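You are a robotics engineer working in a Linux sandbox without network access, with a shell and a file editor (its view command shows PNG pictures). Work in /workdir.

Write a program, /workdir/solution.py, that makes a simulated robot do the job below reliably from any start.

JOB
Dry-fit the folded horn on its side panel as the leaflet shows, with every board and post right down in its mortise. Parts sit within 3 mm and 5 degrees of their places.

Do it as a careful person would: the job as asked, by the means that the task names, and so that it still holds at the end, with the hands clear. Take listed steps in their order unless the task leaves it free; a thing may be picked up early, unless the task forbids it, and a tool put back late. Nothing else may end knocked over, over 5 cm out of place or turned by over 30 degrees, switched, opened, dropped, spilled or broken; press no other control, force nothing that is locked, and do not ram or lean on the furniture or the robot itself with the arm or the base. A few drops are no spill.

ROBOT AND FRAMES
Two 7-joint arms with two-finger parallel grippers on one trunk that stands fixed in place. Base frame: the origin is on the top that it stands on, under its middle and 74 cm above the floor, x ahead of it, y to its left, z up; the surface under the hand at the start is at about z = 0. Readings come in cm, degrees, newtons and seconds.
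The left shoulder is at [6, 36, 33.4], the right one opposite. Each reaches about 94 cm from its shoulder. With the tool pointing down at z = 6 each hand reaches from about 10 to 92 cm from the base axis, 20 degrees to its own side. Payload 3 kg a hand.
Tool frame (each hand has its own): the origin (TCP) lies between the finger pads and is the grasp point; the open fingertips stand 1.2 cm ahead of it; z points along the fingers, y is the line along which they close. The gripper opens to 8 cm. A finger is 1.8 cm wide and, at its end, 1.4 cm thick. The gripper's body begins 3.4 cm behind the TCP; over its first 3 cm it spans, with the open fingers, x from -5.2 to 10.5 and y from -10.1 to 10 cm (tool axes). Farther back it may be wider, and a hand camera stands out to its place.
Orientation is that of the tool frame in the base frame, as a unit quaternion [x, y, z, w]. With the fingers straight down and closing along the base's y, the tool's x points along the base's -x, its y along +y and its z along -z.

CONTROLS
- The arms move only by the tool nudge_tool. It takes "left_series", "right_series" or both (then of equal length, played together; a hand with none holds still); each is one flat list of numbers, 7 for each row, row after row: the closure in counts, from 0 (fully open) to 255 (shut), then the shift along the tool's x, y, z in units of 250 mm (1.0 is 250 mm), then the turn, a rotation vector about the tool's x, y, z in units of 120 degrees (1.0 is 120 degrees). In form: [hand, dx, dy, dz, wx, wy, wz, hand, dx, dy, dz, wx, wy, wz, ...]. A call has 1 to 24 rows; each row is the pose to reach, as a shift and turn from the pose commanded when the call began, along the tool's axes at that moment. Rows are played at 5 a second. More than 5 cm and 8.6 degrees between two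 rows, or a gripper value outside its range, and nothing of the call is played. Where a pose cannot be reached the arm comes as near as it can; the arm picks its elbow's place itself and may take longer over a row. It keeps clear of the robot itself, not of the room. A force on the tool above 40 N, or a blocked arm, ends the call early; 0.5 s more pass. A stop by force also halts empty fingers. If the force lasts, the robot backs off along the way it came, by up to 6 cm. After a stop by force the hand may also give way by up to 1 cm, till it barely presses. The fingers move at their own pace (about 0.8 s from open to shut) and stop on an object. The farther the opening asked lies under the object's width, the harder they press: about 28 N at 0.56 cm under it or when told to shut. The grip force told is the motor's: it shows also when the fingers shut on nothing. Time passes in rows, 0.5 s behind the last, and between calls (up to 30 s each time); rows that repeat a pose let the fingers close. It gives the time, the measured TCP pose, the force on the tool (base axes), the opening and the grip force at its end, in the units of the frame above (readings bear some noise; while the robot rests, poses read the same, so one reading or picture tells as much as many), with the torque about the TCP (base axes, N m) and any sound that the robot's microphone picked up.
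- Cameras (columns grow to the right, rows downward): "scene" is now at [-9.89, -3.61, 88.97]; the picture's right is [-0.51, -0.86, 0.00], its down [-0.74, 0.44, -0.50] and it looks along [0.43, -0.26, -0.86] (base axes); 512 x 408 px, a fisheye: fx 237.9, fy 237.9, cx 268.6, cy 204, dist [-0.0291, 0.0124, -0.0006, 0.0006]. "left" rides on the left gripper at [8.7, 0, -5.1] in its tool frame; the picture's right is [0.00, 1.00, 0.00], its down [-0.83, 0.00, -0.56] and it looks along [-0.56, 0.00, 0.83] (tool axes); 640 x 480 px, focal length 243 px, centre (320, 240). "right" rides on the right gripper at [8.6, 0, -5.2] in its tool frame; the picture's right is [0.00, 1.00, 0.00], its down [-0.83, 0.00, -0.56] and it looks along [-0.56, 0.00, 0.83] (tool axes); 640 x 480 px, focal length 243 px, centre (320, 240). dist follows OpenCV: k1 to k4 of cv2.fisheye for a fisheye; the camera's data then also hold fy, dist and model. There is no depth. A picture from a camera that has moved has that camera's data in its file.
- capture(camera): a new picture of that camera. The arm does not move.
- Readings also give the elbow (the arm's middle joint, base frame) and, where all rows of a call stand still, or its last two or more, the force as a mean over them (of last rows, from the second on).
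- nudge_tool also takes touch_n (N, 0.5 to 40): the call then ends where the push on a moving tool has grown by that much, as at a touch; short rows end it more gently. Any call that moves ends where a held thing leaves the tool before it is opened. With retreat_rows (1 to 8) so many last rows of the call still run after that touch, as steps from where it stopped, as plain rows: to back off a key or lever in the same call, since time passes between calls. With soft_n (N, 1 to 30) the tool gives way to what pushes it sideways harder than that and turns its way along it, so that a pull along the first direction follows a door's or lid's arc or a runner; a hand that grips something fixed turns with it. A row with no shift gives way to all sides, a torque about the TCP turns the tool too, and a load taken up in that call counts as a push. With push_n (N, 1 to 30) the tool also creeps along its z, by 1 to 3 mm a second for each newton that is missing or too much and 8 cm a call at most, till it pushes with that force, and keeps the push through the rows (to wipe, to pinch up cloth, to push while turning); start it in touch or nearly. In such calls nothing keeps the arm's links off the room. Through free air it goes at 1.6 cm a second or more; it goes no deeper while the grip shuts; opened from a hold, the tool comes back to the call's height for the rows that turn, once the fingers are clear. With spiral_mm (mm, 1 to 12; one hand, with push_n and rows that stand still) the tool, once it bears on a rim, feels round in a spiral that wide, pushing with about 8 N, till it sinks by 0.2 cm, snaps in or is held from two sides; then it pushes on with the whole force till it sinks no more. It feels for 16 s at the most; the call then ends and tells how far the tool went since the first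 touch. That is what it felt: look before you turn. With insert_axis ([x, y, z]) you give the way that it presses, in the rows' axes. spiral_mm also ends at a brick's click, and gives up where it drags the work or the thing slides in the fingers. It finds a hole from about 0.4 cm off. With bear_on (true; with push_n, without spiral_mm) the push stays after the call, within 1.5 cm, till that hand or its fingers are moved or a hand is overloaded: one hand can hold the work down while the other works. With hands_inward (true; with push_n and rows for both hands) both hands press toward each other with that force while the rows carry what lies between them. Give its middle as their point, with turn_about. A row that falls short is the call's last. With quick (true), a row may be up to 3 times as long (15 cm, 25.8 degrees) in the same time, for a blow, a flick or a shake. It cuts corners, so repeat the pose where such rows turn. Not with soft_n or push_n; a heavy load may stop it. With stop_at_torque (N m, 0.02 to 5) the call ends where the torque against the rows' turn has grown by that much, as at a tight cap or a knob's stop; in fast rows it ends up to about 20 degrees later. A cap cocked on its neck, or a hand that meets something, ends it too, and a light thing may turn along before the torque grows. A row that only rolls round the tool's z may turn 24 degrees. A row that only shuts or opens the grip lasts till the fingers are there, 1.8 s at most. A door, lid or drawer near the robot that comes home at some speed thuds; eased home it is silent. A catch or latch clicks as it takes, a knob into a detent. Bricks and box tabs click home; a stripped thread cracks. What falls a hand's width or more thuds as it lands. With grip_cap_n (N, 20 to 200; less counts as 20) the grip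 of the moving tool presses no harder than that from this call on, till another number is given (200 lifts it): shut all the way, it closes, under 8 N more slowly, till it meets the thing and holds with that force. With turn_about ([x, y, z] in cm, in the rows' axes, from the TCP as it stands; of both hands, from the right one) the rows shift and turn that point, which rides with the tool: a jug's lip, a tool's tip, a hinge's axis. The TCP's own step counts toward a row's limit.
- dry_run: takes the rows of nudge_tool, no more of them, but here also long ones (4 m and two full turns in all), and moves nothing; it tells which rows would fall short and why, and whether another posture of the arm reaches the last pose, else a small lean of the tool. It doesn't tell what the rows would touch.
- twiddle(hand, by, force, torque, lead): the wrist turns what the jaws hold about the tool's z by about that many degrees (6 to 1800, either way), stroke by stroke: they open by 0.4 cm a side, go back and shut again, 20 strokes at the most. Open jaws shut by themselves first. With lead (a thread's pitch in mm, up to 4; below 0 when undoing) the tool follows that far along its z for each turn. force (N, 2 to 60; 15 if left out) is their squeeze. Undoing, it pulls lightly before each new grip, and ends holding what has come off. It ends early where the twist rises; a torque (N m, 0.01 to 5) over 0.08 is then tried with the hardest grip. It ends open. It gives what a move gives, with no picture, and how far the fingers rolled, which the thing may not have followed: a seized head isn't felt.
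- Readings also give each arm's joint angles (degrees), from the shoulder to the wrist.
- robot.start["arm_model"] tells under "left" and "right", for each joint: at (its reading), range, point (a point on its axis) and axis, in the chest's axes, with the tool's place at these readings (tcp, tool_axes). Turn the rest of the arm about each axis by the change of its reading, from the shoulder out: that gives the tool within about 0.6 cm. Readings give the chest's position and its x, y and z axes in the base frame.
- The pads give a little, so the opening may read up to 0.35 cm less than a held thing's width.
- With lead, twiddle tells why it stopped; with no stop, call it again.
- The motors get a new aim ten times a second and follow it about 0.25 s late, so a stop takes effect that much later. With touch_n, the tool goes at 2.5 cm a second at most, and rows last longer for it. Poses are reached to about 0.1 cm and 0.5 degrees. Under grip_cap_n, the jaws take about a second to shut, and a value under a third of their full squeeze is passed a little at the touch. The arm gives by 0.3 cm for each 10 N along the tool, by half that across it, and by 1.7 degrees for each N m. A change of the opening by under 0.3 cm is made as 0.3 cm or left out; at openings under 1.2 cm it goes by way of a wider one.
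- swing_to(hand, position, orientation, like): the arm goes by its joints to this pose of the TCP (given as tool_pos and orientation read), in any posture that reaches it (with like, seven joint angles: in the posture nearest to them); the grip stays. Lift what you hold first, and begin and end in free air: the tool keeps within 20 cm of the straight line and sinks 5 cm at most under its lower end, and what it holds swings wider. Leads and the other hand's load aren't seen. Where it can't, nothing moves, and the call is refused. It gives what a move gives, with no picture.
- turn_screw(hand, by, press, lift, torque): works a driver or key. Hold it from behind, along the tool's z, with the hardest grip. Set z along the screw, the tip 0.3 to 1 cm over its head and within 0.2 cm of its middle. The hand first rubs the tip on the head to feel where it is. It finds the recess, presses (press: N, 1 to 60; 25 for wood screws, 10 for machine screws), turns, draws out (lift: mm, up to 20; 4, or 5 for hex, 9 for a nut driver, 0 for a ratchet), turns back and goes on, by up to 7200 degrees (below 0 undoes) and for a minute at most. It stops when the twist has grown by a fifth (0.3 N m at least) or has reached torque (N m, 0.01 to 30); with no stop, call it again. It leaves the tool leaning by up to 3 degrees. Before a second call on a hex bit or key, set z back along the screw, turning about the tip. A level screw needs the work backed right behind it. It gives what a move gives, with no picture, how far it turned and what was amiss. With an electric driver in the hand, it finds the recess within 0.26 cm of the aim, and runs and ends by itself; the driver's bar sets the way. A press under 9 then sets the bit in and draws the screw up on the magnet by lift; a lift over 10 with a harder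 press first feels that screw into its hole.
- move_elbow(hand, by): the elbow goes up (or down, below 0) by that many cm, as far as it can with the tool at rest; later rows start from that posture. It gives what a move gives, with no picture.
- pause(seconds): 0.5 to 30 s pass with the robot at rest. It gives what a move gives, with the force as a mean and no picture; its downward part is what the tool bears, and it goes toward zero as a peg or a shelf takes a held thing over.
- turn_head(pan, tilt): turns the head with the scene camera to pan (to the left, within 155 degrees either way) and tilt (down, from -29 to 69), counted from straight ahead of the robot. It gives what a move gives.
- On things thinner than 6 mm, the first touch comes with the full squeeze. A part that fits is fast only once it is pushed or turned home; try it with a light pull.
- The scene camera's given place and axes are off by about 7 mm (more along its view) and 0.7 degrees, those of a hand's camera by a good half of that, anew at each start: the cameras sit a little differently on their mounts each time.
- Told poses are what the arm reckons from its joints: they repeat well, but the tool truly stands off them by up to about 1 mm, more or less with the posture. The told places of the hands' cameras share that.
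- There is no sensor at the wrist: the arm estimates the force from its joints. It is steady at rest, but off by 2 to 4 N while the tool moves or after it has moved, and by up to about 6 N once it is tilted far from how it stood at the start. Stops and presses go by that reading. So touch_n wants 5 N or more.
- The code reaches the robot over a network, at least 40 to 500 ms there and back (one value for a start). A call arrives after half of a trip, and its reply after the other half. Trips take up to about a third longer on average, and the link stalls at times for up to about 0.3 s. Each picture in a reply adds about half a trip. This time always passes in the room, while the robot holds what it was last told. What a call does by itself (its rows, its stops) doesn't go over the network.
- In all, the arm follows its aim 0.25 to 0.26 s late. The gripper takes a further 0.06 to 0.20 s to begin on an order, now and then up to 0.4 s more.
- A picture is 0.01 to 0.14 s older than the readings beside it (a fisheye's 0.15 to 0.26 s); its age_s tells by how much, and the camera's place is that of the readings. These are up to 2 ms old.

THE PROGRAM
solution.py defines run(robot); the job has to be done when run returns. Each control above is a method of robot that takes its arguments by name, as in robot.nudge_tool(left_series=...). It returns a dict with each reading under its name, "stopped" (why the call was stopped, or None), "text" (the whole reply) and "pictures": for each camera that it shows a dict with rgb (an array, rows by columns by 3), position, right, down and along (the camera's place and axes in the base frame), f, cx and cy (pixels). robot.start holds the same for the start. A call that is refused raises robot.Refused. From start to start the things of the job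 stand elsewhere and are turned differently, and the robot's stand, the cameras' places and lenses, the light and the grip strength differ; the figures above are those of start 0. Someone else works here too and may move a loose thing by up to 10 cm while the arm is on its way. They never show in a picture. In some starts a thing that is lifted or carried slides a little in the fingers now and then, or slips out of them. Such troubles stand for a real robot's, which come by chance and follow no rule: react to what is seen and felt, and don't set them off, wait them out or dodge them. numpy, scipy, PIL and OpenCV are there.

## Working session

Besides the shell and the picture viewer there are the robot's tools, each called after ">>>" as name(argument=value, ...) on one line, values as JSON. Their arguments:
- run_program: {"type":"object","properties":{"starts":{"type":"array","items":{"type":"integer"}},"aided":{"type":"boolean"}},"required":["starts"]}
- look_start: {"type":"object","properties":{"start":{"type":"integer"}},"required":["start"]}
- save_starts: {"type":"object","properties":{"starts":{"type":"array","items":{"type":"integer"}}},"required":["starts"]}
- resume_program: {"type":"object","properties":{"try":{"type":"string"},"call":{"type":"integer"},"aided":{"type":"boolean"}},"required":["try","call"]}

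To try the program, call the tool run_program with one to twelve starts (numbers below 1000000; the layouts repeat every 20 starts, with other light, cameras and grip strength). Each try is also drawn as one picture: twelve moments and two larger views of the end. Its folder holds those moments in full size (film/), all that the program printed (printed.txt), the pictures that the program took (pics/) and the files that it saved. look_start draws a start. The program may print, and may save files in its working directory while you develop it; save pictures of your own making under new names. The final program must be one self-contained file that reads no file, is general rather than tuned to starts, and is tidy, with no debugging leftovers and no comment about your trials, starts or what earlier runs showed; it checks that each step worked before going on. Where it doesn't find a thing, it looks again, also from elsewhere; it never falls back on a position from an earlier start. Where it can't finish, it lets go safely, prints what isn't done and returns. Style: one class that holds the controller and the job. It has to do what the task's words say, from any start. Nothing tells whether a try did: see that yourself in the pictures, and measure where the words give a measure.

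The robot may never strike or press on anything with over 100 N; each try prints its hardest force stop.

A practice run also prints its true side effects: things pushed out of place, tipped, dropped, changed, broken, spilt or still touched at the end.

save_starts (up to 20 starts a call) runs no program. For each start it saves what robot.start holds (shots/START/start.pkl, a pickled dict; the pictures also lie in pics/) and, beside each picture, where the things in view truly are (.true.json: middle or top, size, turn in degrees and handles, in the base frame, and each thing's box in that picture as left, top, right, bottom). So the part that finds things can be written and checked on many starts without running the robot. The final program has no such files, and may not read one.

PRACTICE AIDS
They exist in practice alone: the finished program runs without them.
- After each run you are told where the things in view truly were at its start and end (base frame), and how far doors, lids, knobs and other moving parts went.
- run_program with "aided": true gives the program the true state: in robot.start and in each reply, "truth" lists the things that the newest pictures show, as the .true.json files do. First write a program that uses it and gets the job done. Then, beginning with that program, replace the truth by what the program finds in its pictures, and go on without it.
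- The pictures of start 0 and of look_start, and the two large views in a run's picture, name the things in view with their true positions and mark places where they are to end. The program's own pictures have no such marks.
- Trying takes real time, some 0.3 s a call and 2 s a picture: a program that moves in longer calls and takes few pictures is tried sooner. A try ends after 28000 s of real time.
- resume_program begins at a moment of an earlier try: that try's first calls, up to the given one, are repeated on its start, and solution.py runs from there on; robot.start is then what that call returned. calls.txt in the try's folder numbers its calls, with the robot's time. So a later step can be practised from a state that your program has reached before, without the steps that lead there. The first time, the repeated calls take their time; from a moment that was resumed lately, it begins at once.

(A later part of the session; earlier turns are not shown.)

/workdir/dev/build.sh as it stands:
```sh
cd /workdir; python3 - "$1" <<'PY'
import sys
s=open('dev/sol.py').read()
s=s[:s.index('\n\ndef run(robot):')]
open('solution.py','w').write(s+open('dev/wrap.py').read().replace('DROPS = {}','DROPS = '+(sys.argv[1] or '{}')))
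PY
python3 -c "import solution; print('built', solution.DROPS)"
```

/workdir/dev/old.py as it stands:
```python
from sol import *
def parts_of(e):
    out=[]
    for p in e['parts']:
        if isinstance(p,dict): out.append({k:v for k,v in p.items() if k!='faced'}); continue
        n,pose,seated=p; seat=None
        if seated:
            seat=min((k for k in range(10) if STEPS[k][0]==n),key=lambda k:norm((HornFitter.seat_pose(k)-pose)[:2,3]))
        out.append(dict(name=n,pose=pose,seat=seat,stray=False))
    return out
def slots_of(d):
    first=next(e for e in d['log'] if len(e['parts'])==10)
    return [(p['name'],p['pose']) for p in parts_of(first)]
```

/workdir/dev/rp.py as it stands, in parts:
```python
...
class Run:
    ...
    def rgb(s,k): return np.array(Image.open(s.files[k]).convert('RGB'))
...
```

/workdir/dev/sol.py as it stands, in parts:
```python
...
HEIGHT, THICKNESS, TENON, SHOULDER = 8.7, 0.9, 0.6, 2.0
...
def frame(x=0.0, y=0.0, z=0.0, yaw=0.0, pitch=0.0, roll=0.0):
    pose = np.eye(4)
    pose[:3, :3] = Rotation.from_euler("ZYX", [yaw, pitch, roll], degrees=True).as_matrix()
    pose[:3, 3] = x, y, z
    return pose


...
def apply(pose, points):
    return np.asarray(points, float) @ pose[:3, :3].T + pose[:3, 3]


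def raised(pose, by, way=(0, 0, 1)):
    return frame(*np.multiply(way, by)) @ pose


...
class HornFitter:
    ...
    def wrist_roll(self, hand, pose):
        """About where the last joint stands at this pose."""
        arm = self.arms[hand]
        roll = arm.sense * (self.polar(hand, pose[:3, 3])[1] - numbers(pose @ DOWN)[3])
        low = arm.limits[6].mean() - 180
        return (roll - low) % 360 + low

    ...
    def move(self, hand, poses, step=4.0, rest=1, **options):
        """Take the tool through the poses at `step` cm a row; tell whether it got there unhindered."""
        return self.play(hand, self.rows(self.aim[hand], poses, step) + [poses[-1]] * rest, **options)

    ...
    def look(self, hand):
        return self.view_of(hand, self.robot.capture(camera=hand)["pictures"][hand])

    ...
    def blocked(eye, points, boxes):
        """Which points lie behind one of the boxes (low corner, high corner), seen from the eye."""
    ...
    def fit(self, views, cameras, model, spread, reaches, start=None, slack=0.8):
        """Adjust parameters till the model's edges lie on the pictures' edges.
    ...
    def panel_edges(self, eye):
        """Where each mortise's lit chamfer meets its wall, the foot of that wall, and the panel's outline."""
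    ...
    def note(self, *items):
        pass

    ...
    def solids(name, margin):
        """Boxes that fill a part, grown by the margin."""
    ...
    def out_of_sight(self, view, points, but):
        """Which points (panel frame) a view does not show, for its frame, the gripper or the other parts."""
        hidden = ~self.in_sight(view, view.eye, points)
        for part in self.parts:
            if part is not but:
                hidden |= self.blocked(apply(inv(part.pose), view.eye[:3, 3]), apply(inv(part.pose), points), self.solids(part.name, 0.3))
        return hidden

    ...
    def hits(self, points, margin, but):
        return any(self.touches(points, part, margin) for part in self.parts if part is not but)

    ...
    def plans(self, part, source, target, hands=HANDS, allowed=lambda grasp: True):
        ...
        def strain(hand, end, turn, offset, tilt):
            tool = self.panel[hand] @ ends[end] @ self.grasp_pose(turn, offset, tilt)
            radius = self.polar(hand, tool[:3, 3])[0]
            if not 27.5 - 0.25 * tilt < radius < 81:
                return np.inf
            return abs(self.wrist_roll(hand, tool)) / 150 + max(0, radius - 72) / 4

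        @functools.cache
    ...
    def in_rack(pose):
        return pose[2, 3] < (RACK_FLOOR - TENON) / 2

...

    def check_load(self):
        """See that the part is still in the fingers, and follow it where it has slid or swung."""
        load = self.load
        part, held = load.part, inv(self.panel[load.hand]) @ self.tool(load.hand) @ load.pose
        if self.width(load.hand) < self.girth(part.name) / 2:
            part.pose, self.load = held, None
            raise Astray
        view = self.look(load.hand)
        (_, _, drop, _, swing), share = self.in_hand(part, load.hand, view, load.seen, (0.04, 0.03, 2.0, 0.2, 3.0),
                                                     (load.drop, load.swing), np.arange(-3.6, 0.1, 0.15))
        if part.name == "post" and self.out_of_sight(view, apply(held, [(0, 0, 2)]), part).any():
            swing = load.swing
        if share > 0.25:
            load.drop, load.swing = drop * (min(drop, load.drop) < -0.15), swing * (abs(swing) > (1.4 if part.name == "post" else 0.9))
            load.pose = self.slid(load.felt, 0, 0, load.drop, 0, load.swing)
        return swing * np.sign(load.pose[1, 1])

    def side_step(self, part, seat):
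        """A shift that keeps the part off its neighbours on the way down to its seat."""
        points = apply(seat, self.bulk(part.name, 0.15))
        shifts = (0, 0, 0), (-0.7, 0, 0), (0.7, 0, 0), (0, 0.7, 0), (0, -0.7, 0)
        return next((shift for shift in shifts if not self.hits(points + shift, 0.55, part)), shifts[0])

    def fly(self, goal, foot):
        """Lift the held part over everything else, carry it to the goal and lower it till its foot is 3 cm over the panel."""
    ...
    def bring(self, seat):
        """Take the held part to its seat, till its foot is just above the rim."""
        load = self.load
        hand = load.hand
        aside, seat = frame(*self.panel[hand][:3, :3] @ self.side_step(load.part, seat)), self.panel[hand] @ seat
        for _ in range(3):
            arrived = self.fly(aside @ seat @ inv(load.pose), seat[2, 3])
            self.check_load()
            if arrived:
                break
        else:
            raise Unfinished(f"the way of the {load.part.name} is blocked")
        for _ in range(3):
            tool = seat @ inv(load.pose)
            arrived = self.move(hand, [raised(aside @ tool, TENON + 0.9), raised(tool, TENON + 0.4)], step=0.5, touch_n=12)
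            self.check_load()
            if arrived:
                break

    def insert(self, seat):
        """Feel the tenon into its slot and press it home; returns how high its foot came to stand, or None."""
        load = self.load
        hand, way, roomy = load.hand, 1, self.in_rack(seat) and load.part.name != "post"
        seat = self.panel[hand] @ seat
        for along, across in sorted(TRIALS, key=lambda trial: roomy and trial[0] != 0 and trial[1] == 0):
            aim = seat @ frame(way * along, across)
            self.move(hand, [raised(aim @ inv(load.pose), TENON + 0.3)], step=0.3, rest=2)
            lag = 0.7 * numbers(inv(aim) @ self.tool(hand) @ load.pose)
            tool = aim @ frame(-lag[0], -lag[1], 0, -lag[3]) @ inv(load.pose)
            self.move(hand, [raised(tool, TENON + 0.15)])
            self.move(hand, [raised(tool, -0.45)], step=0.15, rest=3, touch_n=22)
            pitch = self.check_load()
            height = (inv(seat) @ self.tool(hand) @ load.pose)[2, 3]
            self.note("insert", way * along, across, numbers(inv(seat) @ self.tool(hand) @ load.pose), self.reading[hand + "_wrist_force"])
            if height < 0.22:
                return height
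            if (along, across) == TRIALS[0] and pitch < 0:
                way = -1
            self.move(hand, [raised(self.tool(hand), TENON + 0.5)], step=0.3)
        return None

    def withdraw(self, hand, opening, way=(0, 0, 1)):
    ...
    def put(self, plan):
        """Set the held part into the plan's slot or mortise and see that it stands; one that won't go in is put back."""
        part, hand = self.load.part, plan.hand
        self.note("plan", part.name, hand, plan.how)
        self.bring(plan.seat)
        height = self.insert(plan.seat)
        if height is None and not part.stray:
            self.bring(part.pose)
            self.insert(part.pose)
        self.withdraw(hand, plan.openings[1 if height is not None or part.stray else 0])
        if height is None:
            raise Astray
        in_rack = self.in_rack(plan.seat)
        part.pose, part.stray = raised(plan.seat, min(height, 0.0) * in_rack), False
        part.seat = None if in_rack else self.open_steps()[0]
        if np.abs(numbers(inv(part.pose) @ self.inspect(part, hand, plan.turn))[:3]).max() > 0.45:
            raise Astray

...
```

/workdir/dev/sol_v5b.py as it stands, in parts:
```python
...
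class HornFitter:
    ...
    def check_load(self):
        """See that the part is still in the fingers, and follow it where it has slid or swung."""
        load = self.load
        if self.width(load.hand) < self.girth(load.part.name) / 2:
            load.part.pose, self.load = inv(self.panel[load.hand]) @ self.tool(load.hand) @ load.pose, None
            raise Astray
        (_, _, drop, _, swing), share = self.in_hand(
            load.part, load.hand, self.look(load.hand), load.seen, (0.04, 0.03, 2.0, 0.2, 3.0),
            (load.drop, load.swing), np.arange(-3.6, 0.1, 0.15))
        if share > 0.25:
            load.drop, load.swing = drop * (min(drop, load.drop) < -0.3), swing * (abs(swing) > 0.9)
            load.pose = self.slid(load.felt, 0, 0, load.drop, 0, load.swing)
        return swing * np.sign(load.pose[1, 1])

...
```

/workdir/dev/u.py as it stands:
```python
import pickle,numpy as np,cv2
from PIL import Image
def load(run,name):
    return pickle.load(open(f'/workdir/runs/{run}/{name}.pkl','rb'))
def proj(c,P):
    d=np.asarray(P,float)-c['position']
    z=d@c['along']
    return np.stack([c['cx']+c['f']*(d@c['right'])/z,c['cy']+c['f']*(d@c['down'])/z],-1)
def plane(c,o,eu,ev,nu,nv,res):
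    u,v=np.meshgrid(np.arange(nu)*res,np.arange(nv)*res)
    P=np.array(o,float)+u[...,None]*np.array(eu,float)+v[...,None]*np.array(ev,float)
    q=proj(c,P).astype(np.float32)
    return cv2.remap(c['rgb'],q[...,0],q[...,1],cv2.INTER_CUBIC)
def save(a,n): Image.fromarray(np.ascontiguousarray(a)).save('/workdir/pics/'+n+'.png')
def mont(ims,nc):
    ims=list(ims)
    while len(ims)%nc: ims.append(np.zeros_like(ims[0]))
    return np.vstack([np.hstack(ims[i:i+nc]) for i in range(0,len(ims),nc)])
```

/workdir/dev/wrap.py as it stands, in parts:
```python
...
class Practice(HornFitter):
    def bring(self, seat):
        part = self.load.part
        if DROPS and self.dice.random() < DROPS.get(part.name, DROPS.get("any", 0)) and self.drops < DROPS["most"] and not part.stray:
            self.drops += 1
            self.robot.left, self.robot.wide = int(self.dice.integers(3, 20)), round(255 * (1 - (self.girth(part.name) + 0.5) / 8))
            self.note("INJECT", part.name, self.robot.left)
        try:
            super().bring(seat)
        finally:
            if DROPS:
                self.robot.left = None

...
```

>>> resume_program(try="016_start40", call=180, aided=true)

```text
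start 40: the program ran to its end; ended at 507 s after 49 calls; force stops 0; side effects: horn post2 is still touched; picture: runs/021_start40/film.png
truly, at the start (base frame, cm): spine board middle [39.0, 11.4, 5.0], turned 0.0 degrees; long divider middle [39.0, 4.2, 5.0], turned 0.0 degrees; medium divider middle [39.0, -48.2, 5.0], turned 0.0 degrees; short divider middle [34.0, -44.6, 5.0], turned 0.0 degrees; deflector board middle [34.0, 0.6, 5.0], turned 0.0 degrees; baffle board middle [39.0, -51.8, 5.0], turned 0.0 degrees; end board middle [39.0, 7.8, 5.0], turned 0.0 degrees; end board middle [39.0, -55.4, 5.0], turned 0.0 degrees; beech brace post middle [46.0, 0.6, 5.0], turned 90.0 degrees; beech brace post middle [46.0, -44.6, 5.0], turned 90.0 degrees; leaflet middle [62.9, -22.7, 13.3], turned -89.0 degrees; mortised side panel middle [39.0, -22.0, 0.8], turned -90.0 degrees; ceramic resistor middle [47.5, 26.0, 1.5], turned -90.0 degrees; red capacitor middle [47.6, 34.0, 2.5], turned -90.0 degrees; ceramic resistor middle [41.8, 26.0, 1.5], turned -90.0 degrees; yellow capacitor middle [41.8, 34.0, 2.2], turned -90.0 degrees
truly, at the end (base frame, cm): spine board middle [48.9, -21.9, 5.3], turned 90.0 degrees; long divider middle [37.5, -20.6, 2.9], turned -9.0 degrees; medium divider middle [41.3, -23.9, 2.6], turned 1.0 degrees; short divider middle [35.8, -29.9, 2.0], turned 5.0 degrees; deflector board middle [45.1, -32.1, 5.3], turned 45.0 degrees; baffle board middle [39.0, -51.8, 5.0], turned 0.0 degrees; end board middle [39.0, 7.8, 5.0], turned 0.0 degrees; end board middle [39.0, -55.4, 5.0], turned 0.0 degrees; beech brace post middle [46.0, 0.6, 5.0], turned 90.0 degrees; beech brace post middle [41.9, -12.5, 8.5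], turned 99.0 degrees; mortised side panel middle [39.0, -22.0, 0.8], turned -90.0 degrees; leaflet middle [62.9, -22.7, 13.3], turned -89.0 degrees; ceramic resistor middle [41.8, 26.0, 1.5], turned -90.0 degrees; ceramic resistor middle [47.5, 26.0, 1.5], turned -90.0 degrees; terminal plug middle [36.1, 26.0, 1.7], turned -90.0 degrees; crossover board middle [39.0, 57.0, 2.7], turned -90.0 degrees
(0, 0) 17.9 [ 0.23  0.25 -0.25] None []
     truth [-0.06 -0.07  0.26] 3  hand [-0.03  0.   -0.   -0.02  0.49] 0.52
(0.25, 0) 17.3 [-0.28 -0.68  0.12] None []
     truth [-0.16 -0.29  0.42] 12  hand [-0.04  0.   -0.05  0.02  2.93] 0.35
(-0.25, 0) 17.3 [ 0.04 -0.28 -0.36] None []
     truth [-0.35 -0.55  0.63] 28  hand [-0.05 -0.03  0.02  0.02  7.7 ] 0.29
(0, 0.3) 17.7 [-0.05 -0.19 -0.86] None []
     truth [-0.41 -0.83  0.79] 38  hand [-0.04 -0.04  0.09  0.    3.13] 0.26
(0.3, -0.25) 18.3 [ 0.27 -0.11 -0.84] None []
     truth [-0.43 -0.73  0.77] 38  hand [ 0.01  0.02  0.07 -0.01  4.83] 0.2
(-0.3, 0.25) 18.1 [ 0.21  0.99 -0.81] None []
      truth [-0.43 -0.78  0.7 ] 38 n hand [-0.01  0.03  0.07 -0.05  8.36] 0.21
(0.35, 0) 18.1 [-0.11  0.25 -0.85] None []
      truth [-0.4  -0.74  0.75] 38 n hand [-0.01  0.03  0.07 -0.02  9.45] 0.18
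```

```bash
cd /workdir/dev; cat > t_pv.py <<'E'
from rp import *
ims=[]
for run,ks in (('021_start40',(3,5,6)),('016_start43',(66,72)),('016_start40',(61,))):
    r=Run(run)
    for k in ks:
        im=r.rgb(k)[130:480,200:440]; ims.append(cv2.resize(im,None,fx=1.6,fy=1.6,interpolation=cv2.INTER_CUBIC))
Image.fromarray(np.vstack([np.hstack(ims[:3]),np.hstack(ims[3:])])).save('/workdir/pics/a.png')
E
python3 t_pv.py
```

```text
(no output)
```

View /workdir/pics/a.png

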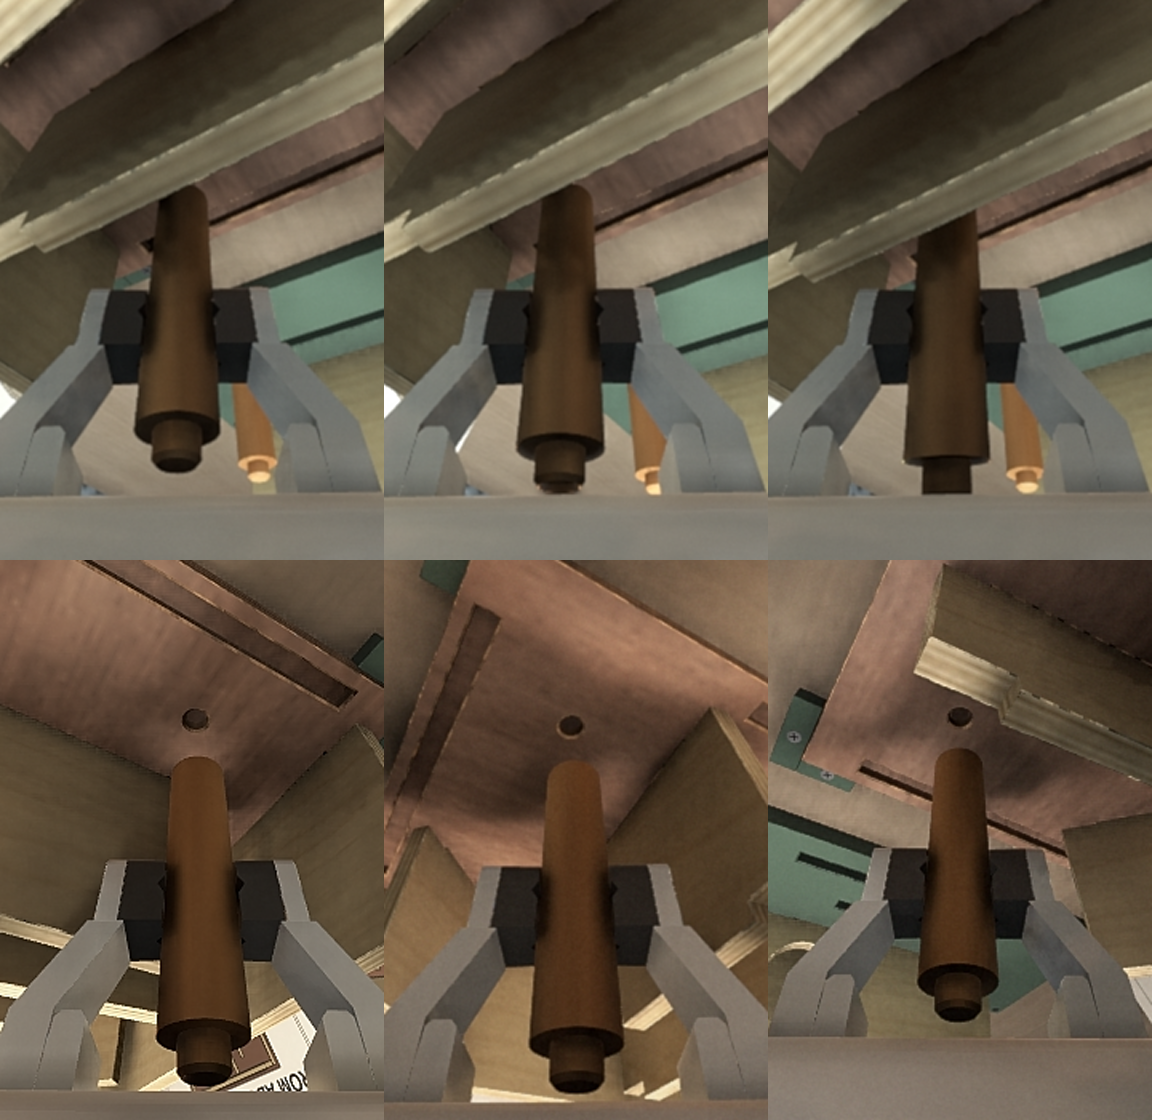

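```bash
cd /workdir/dev; python3 - <<'E'
import re,glob
for f in sorted(glob.glob('/workdir/runs/01[269]*/notes.txt'))+['/workdir/runs/020_start52/notes.txt']:
  L=open(f).read().split('\n'); out=[]
  for i,l in enumerate(L):
    if 'plan post' in l and 'in hand' in L[i-1]:
        sw=[]
        for m in L[i-1:]:
            if '] insert' in m or 'ASTRAY' in m: break
            if 'in hand' in m: 
                v=re.findall(r'-?\d+\.\d*',m.split('in hand')[1]); sw.append(v[4])
        out.append(l.split('plan post ')[1][0]+':'+'/'.join(sw))
  print(f.split('/')[3][-2:],*out[:14])
E
```

```text
40
41
42
43
44
45
46
47
48
49
40 r:0.66/-0.02/-0.07/-0.04 l:0.44/0.07/0.08/0.08
43 l:0.15/0.16/0.17/0.15 r:0.53/0.24/0.28/0.63
48 r:0.68/0.08/0.05/-0.1 l:0.31/0.33/0.18/0.16
50 l:0.34/0.1/0.1/0.97 r:0.25/0.26/0.25/1.43
51
52 r:1.47/-1.07/-0.68/0.25 l:0.71
53 r:0.54/0.08/0.23/0.57 l:0.55/0.09/-0.14/-0.24
52 l:0.32/0.16/0.51/0.62 r:0.29/0.43/0.1/-3.26 r:0.04/0.76/0.73/2.2 l:0.51/0.27/0.13/0.03 l:0.24/0.2/0.41/0.6 r:0.46/0.08/0.08/0.34 r:0.12/0.63/0.67/1.9 l:0.53/0.2/0.1/0.1 l:0.27/0.2/0.33/0.49 r:0.31/0.54/-0.05/1.57 r:0.78/-0.04/0.02/-0.06 l:0.29/0.36/0.48/0.75 r:0.12/0.66/0.92/-2.43 r:0.68/0.56/0./1.61
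```

```bash
cd /workdir/dev; python3 t_hover.py 'spine|div|defl|baff|end' 016_start40 016_start43 019_start53 2>&1 | cut -c1-120
```

```text
start40 24 spine r [10. -0.] ['[-0.05  0.05] 0.83 n309', '[-0.04 -0.02] 0.82 n264'] 1 
start40 30 long  r [-1.  6.] ['[-0.01 -0.03] 0.89 n455', '[-0.01 -0.03] 0.90 n437'] 1 
start40 36 mediu r [2. 2.] ['[0.04 0.03] 0.87 n304', '[0.03 0.02] 0.89 n131'] 1 
start40 42 short r [-3. -4.] ['[ 0.06 -0.  ] 0.85 n289', '[ 0.06 -0.01] 0.82 n277'] 1 
start40 48 defle r [  6. -10.] ['[0.06 0.02] 0.71 n112', '[ 0.07 -0.  ] 0.75 n88'] 1 
start40 73 baffl l [-10.   4.] ['[0.02 0.02] 0.92 n101', '[0.02 0.04] 0.98 n84'] 1 
start40 79 end b l [-0. 14.] ['[0. 0.] 0.00 n0', '[0. 0.] 0.00 n0'] 1 
start40 85 end b r [  0. -14.] ['[0. 0.] 0.00 n23', '[0. 0.] 0.00 n0'] 1 
start43 35 spine l [10.  0.] ['[-0.03 -0.06] 0.87 n290', '[-0.01 -0.07] 0.88 n256'] 1 
start43 41 long  l [-1.  6.] ['[0.05 0.01] 0.94 n469', '[0.05 0.01] 0.94 n402'] 1 
start43 47 mediu r [2. 2.] ['[0.02 0.03] 0.84 n225', '[0.07 0.05] 0.89 n131'] 1 
start43 53 short l [-3. -3.] ['[0.02 0.03] 0.84 n240', '[0.02 0.05] 0.82 n220'] 1 
start43 59 defle l [  6. -10.] ['[ 0.   -0.01] 0.83 n99', '[-0.04 -0.02] 0.80 n87'] 1 
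start43 78 baffl r [-10.   4.] ['[0. 0.] 0.00 n0', '[0. 0.] 0.00 n0'] 1 
start43 84 end b r [ 0. 14.] ['[0. 0.] 0.00 n0', '[0. 0.] 0.00 n0'] 1 
start43 90 end b r [  0. -14.] ['[0.1 0. ] 0.53 n22', '[0. 0.] 0.00 n0'] 1 
start53 24 spine r [10. -0.] ['[-0.06  0.04] 0.83 n321', '[-0.07  0.05] 0.82 n247'] 1 
start53 30 long  r [-1.  6.] ['[-0.01 -0.03] 0.90 n512', '[ 0.02 -0.02] 0.92 n465'] 1 
start53 36 mediu r [2. 2.] ['[0.05 0.06] 0.85 n296', '[0.06 0.01] 0.85 n120'] 1 
start53 42 short l [-3. -4.] ['[-0.04  0.02] 0.87 n236', '[-0.01 -0.02] 0.88 n220'] 1 
start53 48 defle l [  6. -10.] ['[0.01 0.01] 0.78 n97', '[0.02 0.03] 0.72 n88'] 2 ('0.2', '0')
```

```bash
cd /workdir/dev; python3 - <<'E'
s=open('sol.py').read()
def rep(a,b,n=1):
    global s
    assert s.count(a)==n,(a,s.count(a))
    s=s.replace(a,b)
rep('''    def check_load(self):
        """See that the part is still in the fingers, and follow it where it has slid or swung."""
        load = self.load
        part, held = load.part, inv(self.panel[load.hand]) @ self.tool(load.hand) @ load.pose
''','''    def held_pose(self):
        return inv(self.panel[self.load.hand]) @ self.tool(self.load.hand) @ self.load.pose

    def check_load(self):
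        """See that the part is still in the fingers, and follow it where it has slid or swung."""
        load = self.load
        part, held = load.part, self.held_pose()
''')
rep("        view = self.look(load.hand)\n        (_, _, drop","        view = load.view = self.look(load.hand)\n        (_, _, drop")
rep("apply(held, [(0, 0, 2)]), part).any():","apply(held, [(0, 0, 1)]), part).any():")
rep('''swing * (abs(swing) > (1.4 if part.name == "post" else 0.9))''','''swing * (abs(swing) > 0.9)''')
rep('''    def side_step(self, part, seat):''','''    def sight_mortise(self, seat):
        """Where the hand has to take its load to meet this mortise, by the panel's edges in the last picture."""
        view, part, held, spot = self.load.view, self.load.part, inv(self.held_pose()), frame(*seat[:2, 3])

        def bare_edges(eye):
            edges = self.panel_edges(eye)
            points = edges[:, :3] + (0, 0, 0.1)
            covered = self.blocked(apply(held, eye), apply(held, points), self.solids(part.name, 0.3))
            return edges[~covered & ~self.out_of_sight(view, points, part)]

        def shift(p):
            return spot @ frame(*p) @ inv(spot)

        change, share = self.fit([view], lambda p: [inv(shift(p)) @ view.eye], bare_edges, (0.15, 0.15, 0.03, 0.1), (3, 2))
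        self.note("mortise", change, share)
        return frame(*change[:2]) @ seat if share > 0.6 and not self.in_rack(seat) else seat

    def side_step(self, part, seat):''')
rep('''        """Take the held part to its seat, till its foot is just above the rim."""
        load = self.load
        hand = load.hand
        aside, seat = frame(*self.panel[hand][:3, :3] @ self.side_step(load.part, seat)), self.panel[hand] @ seat
        for _ in range(3):
            arrived = self.fly(aside @ seat @ inv(load.pose), seat[2, 3])
''','''        """Take the held part to its seat, till its foot is just above the rim; returns the seat as it was seen from there."""
        load = self.load
        hand, panel = load.hand, self.panel[load.hand]
        aside = frame(*panel[:3, :3] @ self.side_step(load.part, seat))
        for _ in range(3):
            arrived = self.fly(aside @ panel @ seat @ inv(load.pose), (panel @ seat)[2, 3])
''')
rep('''        for _ in range(3):
            tool = seat @ inv(load.pose)
''','''        seat = self.sight_mortise(seat)
        for _ in range(3):
            tool = panel @ seat @ inv(load.pose)
''')
rep('''            if arrived:
                break

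    def insert''','''            if arrived:
                break
        return seat

    def insert''')
rep('''        self.bring(plan.seat)
        height = self.insert(plan.seat)
        if height is None and not part.stray:
            self.bring(part.pose)
            self.insert(part.pose)
''','''        height = self.insert(self.bring(plan.seat))
        if height is None and not part.stray:
            self.insert(self.bring(part.pose))
''')
rep('''            self.move(hand, [raised(self.tool(hand), TENON + 0.5)], step=0.3)
''','''            self.move(hand, [raised(self.tool(hand), TENON + 0.5)], step=0.3)
            self.check_load()
''')
rep('''            return abs(self.wrist_roll(hand, tool)) / 150 + max(0, radius - 72) / 4
''','''            sight = np.linspace((inv(self.panel[hand]) @ tool @ self.mount[hand])[:3, 3] - (0, 0, 2.7), ends[end][:3, 3] + (0, 0, TENON), 30)
            blind = name == "post" and self.hits(sight, 0.5, part)
            return abs(self.wrist_roll(hand, tool)) / 150 + max(0, radius - 72) / 4 + 3 * blind
''')
open('sol.py','w').write(s)
w=open('wrap.py').read()
w=w.replace("            super().bring(seat)","            return super().bring(seat)")
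open('wrap.py','w').write(w)
E
cat t_plan.py; time python3 t_plan.py 12 2>&1 | tail -30 | cut -c1-250
```

```text
import pickle,sys,time,itertools
from sol import *
np.set_printoptions(suppress=True,precision=2,linewidth=160)
class R: start=pickle.load(open('/workdir/shots/0/start.pkl','rb'))
RACK=[('spine',0,33.4,0),('long divider',0,26.2,0),('medium divider',0,-26.2,0),('short divider',-5,-22.6,0),('deflector',-5,22.6,0),('post',7,22.6,0),('post',7,-22.6,0),('baffle',0,-29.8,180),('end board',0,29.8,0),('end board',0,-33.4,0)]
if __name__=='__main__':
  for P in [(29,-22),(29,-17),(29,-7),(34,-27),(34,-22),(34,-17),(34,-12),(39,-27),(39,-22),(39,-17),(39,-12),(39,-7)][:int(sys.argv[1])]:
    t=time.time(); j=HornFitter(R); j.panel={h:frame(*P,1.5) for h in HANDS}; j.parked={'right':False,'left':True}
    j.parts=[Part(n,frame(x,y,RACK_FLOOR,a),None,False,1) for n,x,y,a in RACK]; j.slots=[SimpleNamespace(name=p.name,pose=p.pose) for p in j.parts]; out=[]
    for step,(name,place) in enumerate(STEPS):
        got=j.itinerary(step)
        if not got: out.append('NONE'); continue
        part,plans=got; part.pose=plans[-1].seat; part.seat=step
        j.parked={h:h!=plans[-1].hand for h in HANDS}
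        out.append(name[:3]+':'+'+'.join(p.hand[0].upper()+'%d,%d'%p.how[:2]+(f's{p.how[2]:g}' if p.how[2] else '')+(f't{p.how[3]}' if p.how[3] else '')+(f'd{p.how[4]}' if p.how[4]!=2.7 else '') for p in plans))
    print(P,' '.join(out),round(time.time()-t),flush=True)
(29, -22) spi:R0,0 lon:L0,0 med:R0,0s-0.5t15d1.9 sho:R0,0s-2.5t25d1.5 def:L180,0 pos:R300,0 pos:L330,0t25d2.3 baf:R180,180s-3.5+L180,0 end:R0,0s-1 end:L0,0s-0.5 7
(29, -17) spi:R0,0 lon:R0,0 med:R0,0s-4t10d2.3 sho:L180,0s3.5 def:L0,0 pos:R300,0t10d2.3 pos:L330,0t15d2.3 baf:R180,180s-2.5t10d2.3+L180,0s-1 end:R0,0s-1t10d1.9 end:L0,0 6
(29, -7) spi:R0,0 lon:R0,0 med:L0,0s-0.5 sho:L180,0s3 def:R0,0t10d1.9 pos:L300,0 pos:L330,0 baf:L180,0s-1 end:R0,0 end:L180,0s-0.5 4
(34, -27) spi:R0,0 lon:R0,0s-0.5 med:R0,0 sho:R0,0s-0.5t15d2.3 def:R0,0 pos:R300,0 pos:L330,0 baf:R180,180+L180,0 end:L0,0 end:R0,0t10d1.9 5
(34, -22) spi:R0,0 lon:R0,0 med:R0,0s-0.5 sho:R0,0s-1.5t15d2.3 def:R0,0 pos:R300,0 pos:L330,0 baf:R180,180+L180,0 end:R0,0 end:L0,0 6
(34, -17) spi:R0,0 lon:R0,0 med:R0,0s-2 sho:L0,0s-0.5 def:L0,0 pos:R300,0 pos:L330,0 baf:R180,180s-1+L180,0 end:R0,0 end:L0,0 8
(34, -12) spi:R0,0 lon:R0,0 med:L0,0 sho:L0,0s-0.5 def:L0,0 pos:R300,0 pos:L330,0 baf:R180,180s-2.5+L180,0 end:L0,0 end:R0,0s-1.5 7
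(39, -27) spi:R0,0 lon:R0,0 med:R0,0 sho:R0,0s-1 def:R0,0 pos:R300,0 pos:L330,0 baf:R180,180+L180,0 end:L0,0 end:R0,0 6
(39, -22) spi:R0,0 lon:R0,0 med:R0,0 sho:R0,0s-2 def:R0,0 pos:R300,0 pos:L330,0 baf:R180,180+L180,0 end:L0,0 end:R0,0 7
(39, -17) spi:R0,0 lon:R0,0 med:R0,0 sho:R0,0s-3 def:R0,0 pos:R300,0 pos:L330,0 baf:R0,0 end:R0,0 end:R0,0 3
(39, -12) spi:R0,0 lon:R0,0 med:R0,0 sho:L0,0 def:L0,0 pos:L300,0 pos:R30,0 baf:R0,0 end:R0,0 end:R0,0 3
(39, -7) spi:R0,0 lon:R0,0 med:R0,0 sho:L0,0 def:L0,0 pos:L300,0 pos:L330,0 baf:R0,0 end:R0,0 end:R0,0 3
real	1m4.663s
user	1m1.696s
sys	0m0.110s
```

```bash
cd /workdir/dev; python3 - <<'E'
s=open('sol.py').read()
def rep(a,b,n=1):
    global s
    assert s.count(a)==n,(a,s.count(a))
    s=s.replace(a,b)
rep("drop * (min(drop, load.drop) < -0.15)","drop * (max(abs(drop), -load.drop) > 0.15)")
rep('''        hand, way, roomy = load.hand, 1, self.in_rack(seat) and load.part.name != "post"
        seat = self.panel[hand] @ seat
''','''        hand, way, in_rack = load.hand, 1, self.in_rack(seat)
        seat, roomy = self.panel[hand] @ seat, in_rack and load.part.name != "post"
''')
rep('''            self.check_load()
        return None
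''','''            self.check_load()
            if abs(load.swing) > 5 and not in_rack and not load.part.stray:
                break
        return None
''')
open('sol.py','w').write(s)
E
cp sol.py sol_v6.py; ./build.sh '{"any":0.25,"most":2}'
```

```text
built {'any': 0.25, 'most': 2}
```

>>> run_program(starts=[54,55,56,57,58,59], aided=true)

```text
start 54: the program ran to its end; ended at 3096 s after 1653 calls; force stops 6, the hardest at 60 N; side effects: none; picture: runs/022_start54/film.png
truly, at the start (base frame, cm): spine board middle [29.0, 26.4, 5.0], turned 0.0 degrees; long divider middle [29.0, 19.2, 5.0], turned 0.0 degrees; medium divider middle [29.0, -33.2, 5.0], turned 0.0 degrees; short divider middle [24.0, -29.6, 5.0], turned 0.0 degrees; deflector board middle [24.0, 15.6, 5.0], turned 0.0 degrees; baffle board middle [29.0, -36.8, 5.0], turned 0.0 degrees; end board middle [29.0, 22.8, 5.0], turned 0.0 degrees; end board middle [29.0, -40.4, 5.0], turned 0.0 degrees; beech brace post middle [36.0, 15.6, 5.0], turned 90.0 degrees; beech brace post middle [36.0, -29.6, 5.0], turned 90.0 degrees; leaflet middle [53.2, -8.8, 13.3], turned -87.0 degrees; ceramic resistor middle [37.5, 41.0, 1.5], turned -90.0 degrees; red capacitor middle [37.6, 49.0, 2.5], turned -90.0 degrees; yellow capacitor middle [31.9, 49.0, 2.2], turned -90.0 degrees; mortised side panel middle [29.0, -7.0, 0.8], turned -90.0 degrees; leaflet middle [53.9, 72.0, 13.3], turned -90.0 degrees
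truly, at the end (base frame, cm): spine board middle [38.8, -7.0, 5.3], turned -90.0 degrees; long divider middle [27.9, -1.0, 5.3], turned 0.0 degrees; medium divider middle [31.3, -4.9, 5.3], turned 5.0 degrees; short divider middle [25.4, -10.5, 5.3], turned 5.0 degrees; deflector board middle [35.1, -17.0, 5.3], turned -135.0 degrees; baffle board middle [28.9, -44.4, 2.2], turned -1.0 degrees; end board middle [29.1, 22.8, 5.0], turned 0.0 degrees; end board middle [29.0, -45.6, 1.1], turned 0.0 degrees; beech brace post middle [23.5, -15.9, 5.3], turned 26.0 degrees; beech brace post middle [32.5, 2.9, 5.3], turned 90.0 degrees; leaflet middle [53.9, 72.0, 13.3], turned -90.0 degrees; red capacitor middle [37.6, 49.0, 2.5], turned -90.0 degrees; crossover board middle [29.0, 72.0, 2.7], turned -90.0 degrees
Stopped: no way was found to go on. Not fitted: baffle, end board, end board.
[140s #24] INJECT spine 11
[1380s #227] STOP left travel left hand out of reach, approached as far as the arm can: row 4 (row 4
[1380s #227] STOP left travel left hand out of reach, approached as far as the arm can: row 1 (row 1
[1381s #227] STOP left travel left hand out of reach, approached as far as the arm can: row 1 (row 1

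start 55: the program ran to its end; ended at 1350 s after 701 calls; force stops 2, the hardest at 40 N; side effects: none; picture: runs/022_start55/film.png
truly, at the start (base frame, cm): spine board middle [29.0, 11.4, 5.0], turned 0.0 degrees; long divider middle [29.0, 4.2, 5.0], turned 0.0 degrees; medium divider middle [29.0, -48.2, 5.0], turned 0.0 degrees; short divider middle [24.0, -44.6, 5.0], turned 0.0 degrees; deflector board middle [24.0, 0.6, 5.0], turned 0.0 degrees; baffle board middle [29.0, -51.8, 5.0], turned 0.0 degrees; end board middle [29.0, 7.8, 5.0], turned 0.0 degrees; end board middle [29.0, -55.4, 5.0], turned 0.0 degrees; beech brace post middle [36.0, 0.6, 5.0], turned 90.0 degrees; beech brace post middle [36.0, -44.6, 5.0], turned 90.0 degrees; leaflet middle [53.7, -24.9, 13.3], turned -89.0 degrees; mortised side panel middle [29.0, -22.0, 0.8], turned -90.0 degrees; ceramic resistor middle [37.5, 26.0, 1.5], turned -90.0 degrees; ceramic resistor middle [31.8, 26.0, 1.5], turned -90.0 degrees
truly, at the end (base frame, cm): spine board middle [38.8, -22.0, 5.3], turned 90.0 degrees; long divider middle [27.9, -16.0, 5.3], turned 0.0 degrees; medium divider middle [29.2, -49.3, 5.6], turned -179.0 degrees; short divider middle [24.0, -44.6, 5.0], turned 0.0 degrees; deflector board middle [24.0, 0.6, 5.0], turned 0.0 degrees; baffle board middle [29.0, -51.8, 5.0], turned 0.0 degrees; end board middle [29.0, 7.8, 5.0], turned 0.0 degrees; end board middle [29.0, -55.4, 5.0], turned 0.0 degrees; beech brace post middle [36.0, 0.6, 5.0], turned 90.0 degrees; beech brace post middle [36.0, -44.6, 5.0], turned 90.0 degrees; leaflet middle [53.8, 57.0, 13.3], turned -90.0 degrees; crossover board middle [29.0, 57.0, 2.7], turned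 -90.0 degrees; large copper coil middle [37.0, 79.0, 1.3], turned 90.0 degrees
Stopped: no way was found to go on. Not fitted: medium divider, short divider, deflector, post, post, baffle, end board, end board.
[218s #36] INJECT medium divider 15
[1047s #161] STOP left travel stopped in row 3 (left hand): the arm was blocked (hand on something o
[1067s #163] STOP left withdraw stopped in row 8 (left hand): the arm was blocked (hand on something
[1068s #163] STOP left withdraw stopped in row 1 (left hand): the arm was blocked (hand on something

start 56: the program ran to its end; ended at 3541 s after 1893 calls; force stops 43, the hardest at 54 N; side effects: none; picture: runs/022_start56/film.png
truly, at the start (base frame, cm): spine board middle [39.0, 16.4, 5.0], turned 0.0 degrees; long divider middle [39.0, 9.2, 5.0], turned 0.0 degrees; medium divider middle [39.0, -43.2, 5.0], turned 0.0 degrees; short divider middle [34.0, -39.6, 5.0], turned 0.0 degrees; deflector board middle [34.0, 5.6, 5.0], turned 0.0 degrees; baffle board middle [39.0, -46.8, 5.0], turned 0.0 degrees; end board middle [39.0, 12.8, 5.0], turned 0.0 degrees; end board middle [39.0, -50.4, 5.0], turned 0.0 degrees; beech brace post middle [46.0, 5.6, 5.0], turned 90.0 degrees; beech brace post middle [46.0, -39.6, 5.0], turned 90.0 degrees; leaflet middle [64.3, -21.1, 13.3], turned -90.0 degrees; ceramic resistor middle [47.5, 31.0, 1.5], turned -90.0 degrees; ceramic resistor middle [41.8, 31.0, 1.5], turned -90.0 degrees; red capacitor middle [47.6, 39.0, 2.5], turned -90.0 degrees; mortised side panel middle [39.0, -17.0, 0.8], turned -90.0 degrees; yellow capacitor middle [41.9, 39.0, 2.2], turned -90.0 degrees
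truly, at the end (base frame, cm): spine board middle [48.8, -17.0, 5.3], turned 90.0 degrees; long divider middle [37.9, -11.0, 5.3], turned 0.0 degrees; medium divider middle [41.3, -14.9, 5.3], turned 5.0 degrees; short divider middle [35.5, -20.6, 5.3], turned 5.0 degrees; deflector board middle [45.1, -27.1, 5.3], turned -135.0 degrees; baffle board middle [29.1, -12.7, 5.3], turned -90.0 degrees; end board middle [37.4, 22.7, 0.9], turned 0.0 degrees; end board middle [38.9, -3.1, 5.3], turned 0.0 degrees; beech brace post middle [33.4, -26.0, 5.3], turned 163.0 degrees; beech brace post middle [42.5, -7.1, 5.3], turned 90.0 degrees; crossover board middle [39.0, 62.0, 2.7], turned -90.0 degrees; leaflet middle [63.9, 62.0, 13.3], turned -90.0 degrees; blue capacitor middle [36.0, 39.0, 2.0], turned -90.0 degrees; yellow capacitor middle [41.9, 39.0, 2.2], turned -90.0 degrees
Stopped: no way was found to go on. Not fitted: end board.
[136s #24] INJECT spine 9
[200s #37] INJECT spine 16

start 57: the program ran to its end; ended at 1392 s after 786 calls; force stops 0; side effects: none; picture: runs/022_start57/film.png
truly, at the start (base frame, cm): spine board middle [29.0, 26.4, 5.0], turned 0.0 degrees; long divider middle [29.0, 19.2, 5.0], turned 0.0 degrees; medium divider middle [29.0, -33.2, 5.0], turned 0.0 degrees; short divider middle [24.0, -29.6, 5.0], turned 0.0 degrees; deflector board middle [24.0, 15.6, 5.0], turned 0.0 degrees; baffle board middle [29.0, -36.8, 5.0], turned 0.0 degrees; end board middle [29.0, 22.8, 5.0], turned 0.0 degrees; end board middle [29.0, -40.4, 5.0], turned 0.0 degrees; beech brace post middle [36.0, 15.6, 5.0], turned 90.0 degrees; beech brace post middle [36.0, -29.6, 5.0], turned 90.0 degrees; leaflet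 middle [54.7, -6.2, 13.3], turned -90.0 degrees; mortised side panel middle [29.0, -7.0, 0.8], turned -90.0 degrees; ceramic resistor middle [37.5, 41.0, 1.5], turned -90.0 degrees; red capacitor middle [37.6, 49.0, 2.5], turned -90.0 degrees; ceramic resistor middle [31.8, 41.0, 1.5], turned -90.0 degrees; yellow capacitor middle [31.8, 49.0, 2.2], turned -90.0 degrees
truly, at the end (base frame, cm): spine board middle [38.9, -7.0, 5.3], turned 90.0 degrees; long divider middle [27.9, -1.1, 5.3], turned 0.0 degrees; medium divider middle [31.3, -4.9, 5.3], turned 5.0 degrees; short divider middle [25.5, -10.6, 5.3], turned 5.0 degrees; deflector board middle [35.1, -17.1, 5.3], turned 45.0 degrees; baffle board middle [19.2, -2.7, 5.3], turned -90.0 degrees; end board middle [29.0, 6.8, 5.3], turned 0.0 degrees; end board middle [29.0, -20.8, 5.3], turned 0.0 degrees; beech brace post middle [23.5, -16.0, 5.3], turned 91.0 degrees; beech brace post middle [32.5, 2.9, 5.3], turned -38.0 degrees; leaflet middle [53.8, 72.0, 13.3], turned -90.0 degrees; red capacitor middle [37.6, 49.0, 2.5], turned -90.0 degrees; yellow capacitor middle [31.8, 49.0, 2.2], turned -90.0 degrees; crossover board middle [29.0, 72.0, 2.7], turned -90.0 degrees; ceramic resistor middle [37.5, 41.0, 1.5], turned -90.0 degrees; ceramic resistor middle [31.8, 41.0, 1.5], turned -90.0 degrees
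All boards and posts are down in their mortises.
[395s #54] INJECT post 15
[991s #141] INJECT deflector 7

start 58: the program ran to its end; ended at 1949 s after 967 calls; force stops 29, the hardest at 40 N; side effects: none; picture: runs/022_start58/film.png
truly, at the start (base frame, cm): spine board middle [34.0, 21.4, 5.0], turned 0.0 degrees; long divider middle [34.0, 14.2, 5.0], turned 0.0 degrees; medium divider middle [34.0, -38.2, 5.0], turned 0.0 degrees; short divider middle [29.0, -34.6, 5.0], turned 0.0 degrees; deflector board middle [29.0, 10.6, 5.0], turned 0.0 degrees; baffle board middle [34.0, -41.8, 5.0], turned 0.0 degrees; end board middle [34.0, 17.8, 5.0], turned 0.0 degrees; end board middle [34.0, -45.4, 5.0], turned 0.0 degrees; beech brace post middle [41.0, 10.6, 5.0], turned 90.0 degrees; beech brace post middle [41.0, -34.6, 5.0], turned 90.0 degrees; leaflet middle [58.7, -13.0, 13.3], turned -92.0 degrees; mortised side panel middle [34.0, -12.0, 0.8], turned -90.0 degrees; ceramic resistor middle [42.5, 36.0, 1.5], turned -90.0 degrees; red capacitor middle [42.6, 44.0, 2.5], turned -90.0 degrees; ceramic resistor middle [36.8, 36.0, 1.5], turned -90.0 degrees; yellow capacitor middle [36.9, 44.0, 2.2], turned -90.0 degrees
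truly, at the end (base frame, cm): spine board middle [43.9, -12.1, 5.3], turned 90.0 degrees; long divider middle [33.0, -6.1, 5.3], turned 0.0 degrees; medium divider middle [36.3, -10.0, 5.3], turned 5.0 degrees; short divider middle [30.5, -15.6, 5.3], turned 5.0 degrees; deflector board middle [40.2, -22.1, 5.3], turned 45.0 degrees; baffle board middle [24.2, -7.7, 5.3], turned -90.0 degrees; end board middle [34.0, 1.8, 5.3], turned 0.0 degrees; end board middle [34.1, -25.9, 5.3], turned 0.0 degrees; beech brace post middle [28.5, -21.1, 5.3], turned 91.0 degrees; beech brace post middle [37.6, -2.1, 5.3], turned 89.0 degrees; leaflet middle [58.9, 67.0, 13.3], turned -90.0 degrees; crossover board middle [34.0, 67.0, 2.7], turned -90.0 degrees; yellow capacitor middle [36.9, 44.0, 2.2], turned -90.0 degrees; red capacitor middle [42.6, 44.0, 2.5], turned -90.0 degrees; blue capacitor middle [31.0, 44.0, 2.0], turned -90.0 degrees; cartridge fuse middle [25.3, 44.0, 1.8], turned -90.0 degrees
All boards and posts are down in their mortises.
[176s #30] INJECT long divider 5
[362s #61] INJECT deflector 8

start 59: the program ran to its end; ended at 853 s after 576 calls; force stops 0; side effects: none; picture: runs/022_start59/film.png
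truly, at the start (base frame, cm): spine board middle [29.0, 16.4, 5.0], turned 0.0 degrees; long divider middle [29.0, 9.2, 5.0], turned 0.0 degrees; medium divider middle [29.0, -43.2, 5.0], turned 0.0 degrees; short divider middle [24.0, -39.6, 5.0], turned 0.0 degrees; deflector board middle [24.0, 5.6, 5.0], turned 0.0 degrees; baffle board middle [29.0, -46.8, 5.0], turned 0.0 degrees; end board middle [29.0, 12.8, 5.0], turned 0.0 degrees; end board middle [29.0, -50.4, 5.0], turned 0.0 degrees; beech brace post middle [36.0, 5.6, 5.0], turned 90.0 degrees; beech brace post middle [36.0, -39.6, 5.0], turned 90.0 degrees; leaflet middle [53.8, -19.8, 13.3], turned -87.0 degrees; ceramic resistor middle [37.5, 31.0, 1.5], turned -90.0 degrees; mortised side panel middle [29.0, -17.0, 0.8], turned -90.0 degrees; ceramic resistor middle [31.8, 31.0, 1.5], turned -90.0 degrees; red capacitor middle [37.6, 39.0, 2.5], turned -90.0 degrees; yellow capacitor middle [31.8, 39.0, 2.2], turned -90.0 degrees
truly, at the end (base frame, cm): spine board middle [38.9, -17.0, 5.3], turned 90.0 degrees; long divider middle [27.9, -11.0, 5.3], turned 0.0 degrees; medium divider middle [31.2, -14.9, 5.3], turned 5.0 degrees; short divider middle [25.5, -20.6, 5.3], turned 5.0 degrees; deflector board middle [35.1, -27.1, 5.3], turned 45.0 degrees; baffle board middle [19.2, -12.7, 5.3], turned -90.0 degrees; end board middle [29.0, -30.8, 5.3], turned 0.0 degrees; end board middle [29.0, -3.2, 5.3], turned 0.0 degrees; beech brace post middle [23.5, -26.0, 5.3], turned 91.0 degrees; beech brace post middle [32.5, -7.1, 5.3], turned 90.0 degrees; leaflet middle [53.8, 62.0, 13.3], turned -90.0 degrees; crossover board middle [29.0, 62.0, 2.7], turned -90.0 degrees; red capacitor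 middle [37.6, 39.0, 2.5], turned -90.0 degrees; yellow capacitor middle [31.8, 39.0, 2.2], turned -90.0 degrees
All boards and posts are down in their mortises.
[198s #36] INJECT medium divider 19
[276s #55] STOP right insert right hand out of reach, approached as far as the arm can: row 3 (row 3
[277s #55] STOP right insert right hand out of reach, approached as far as the arm can: row 1 (row 1
[278s #55] STOP right insert right hand out of reach, approached as far as the arm can: row 3 (row 3
```

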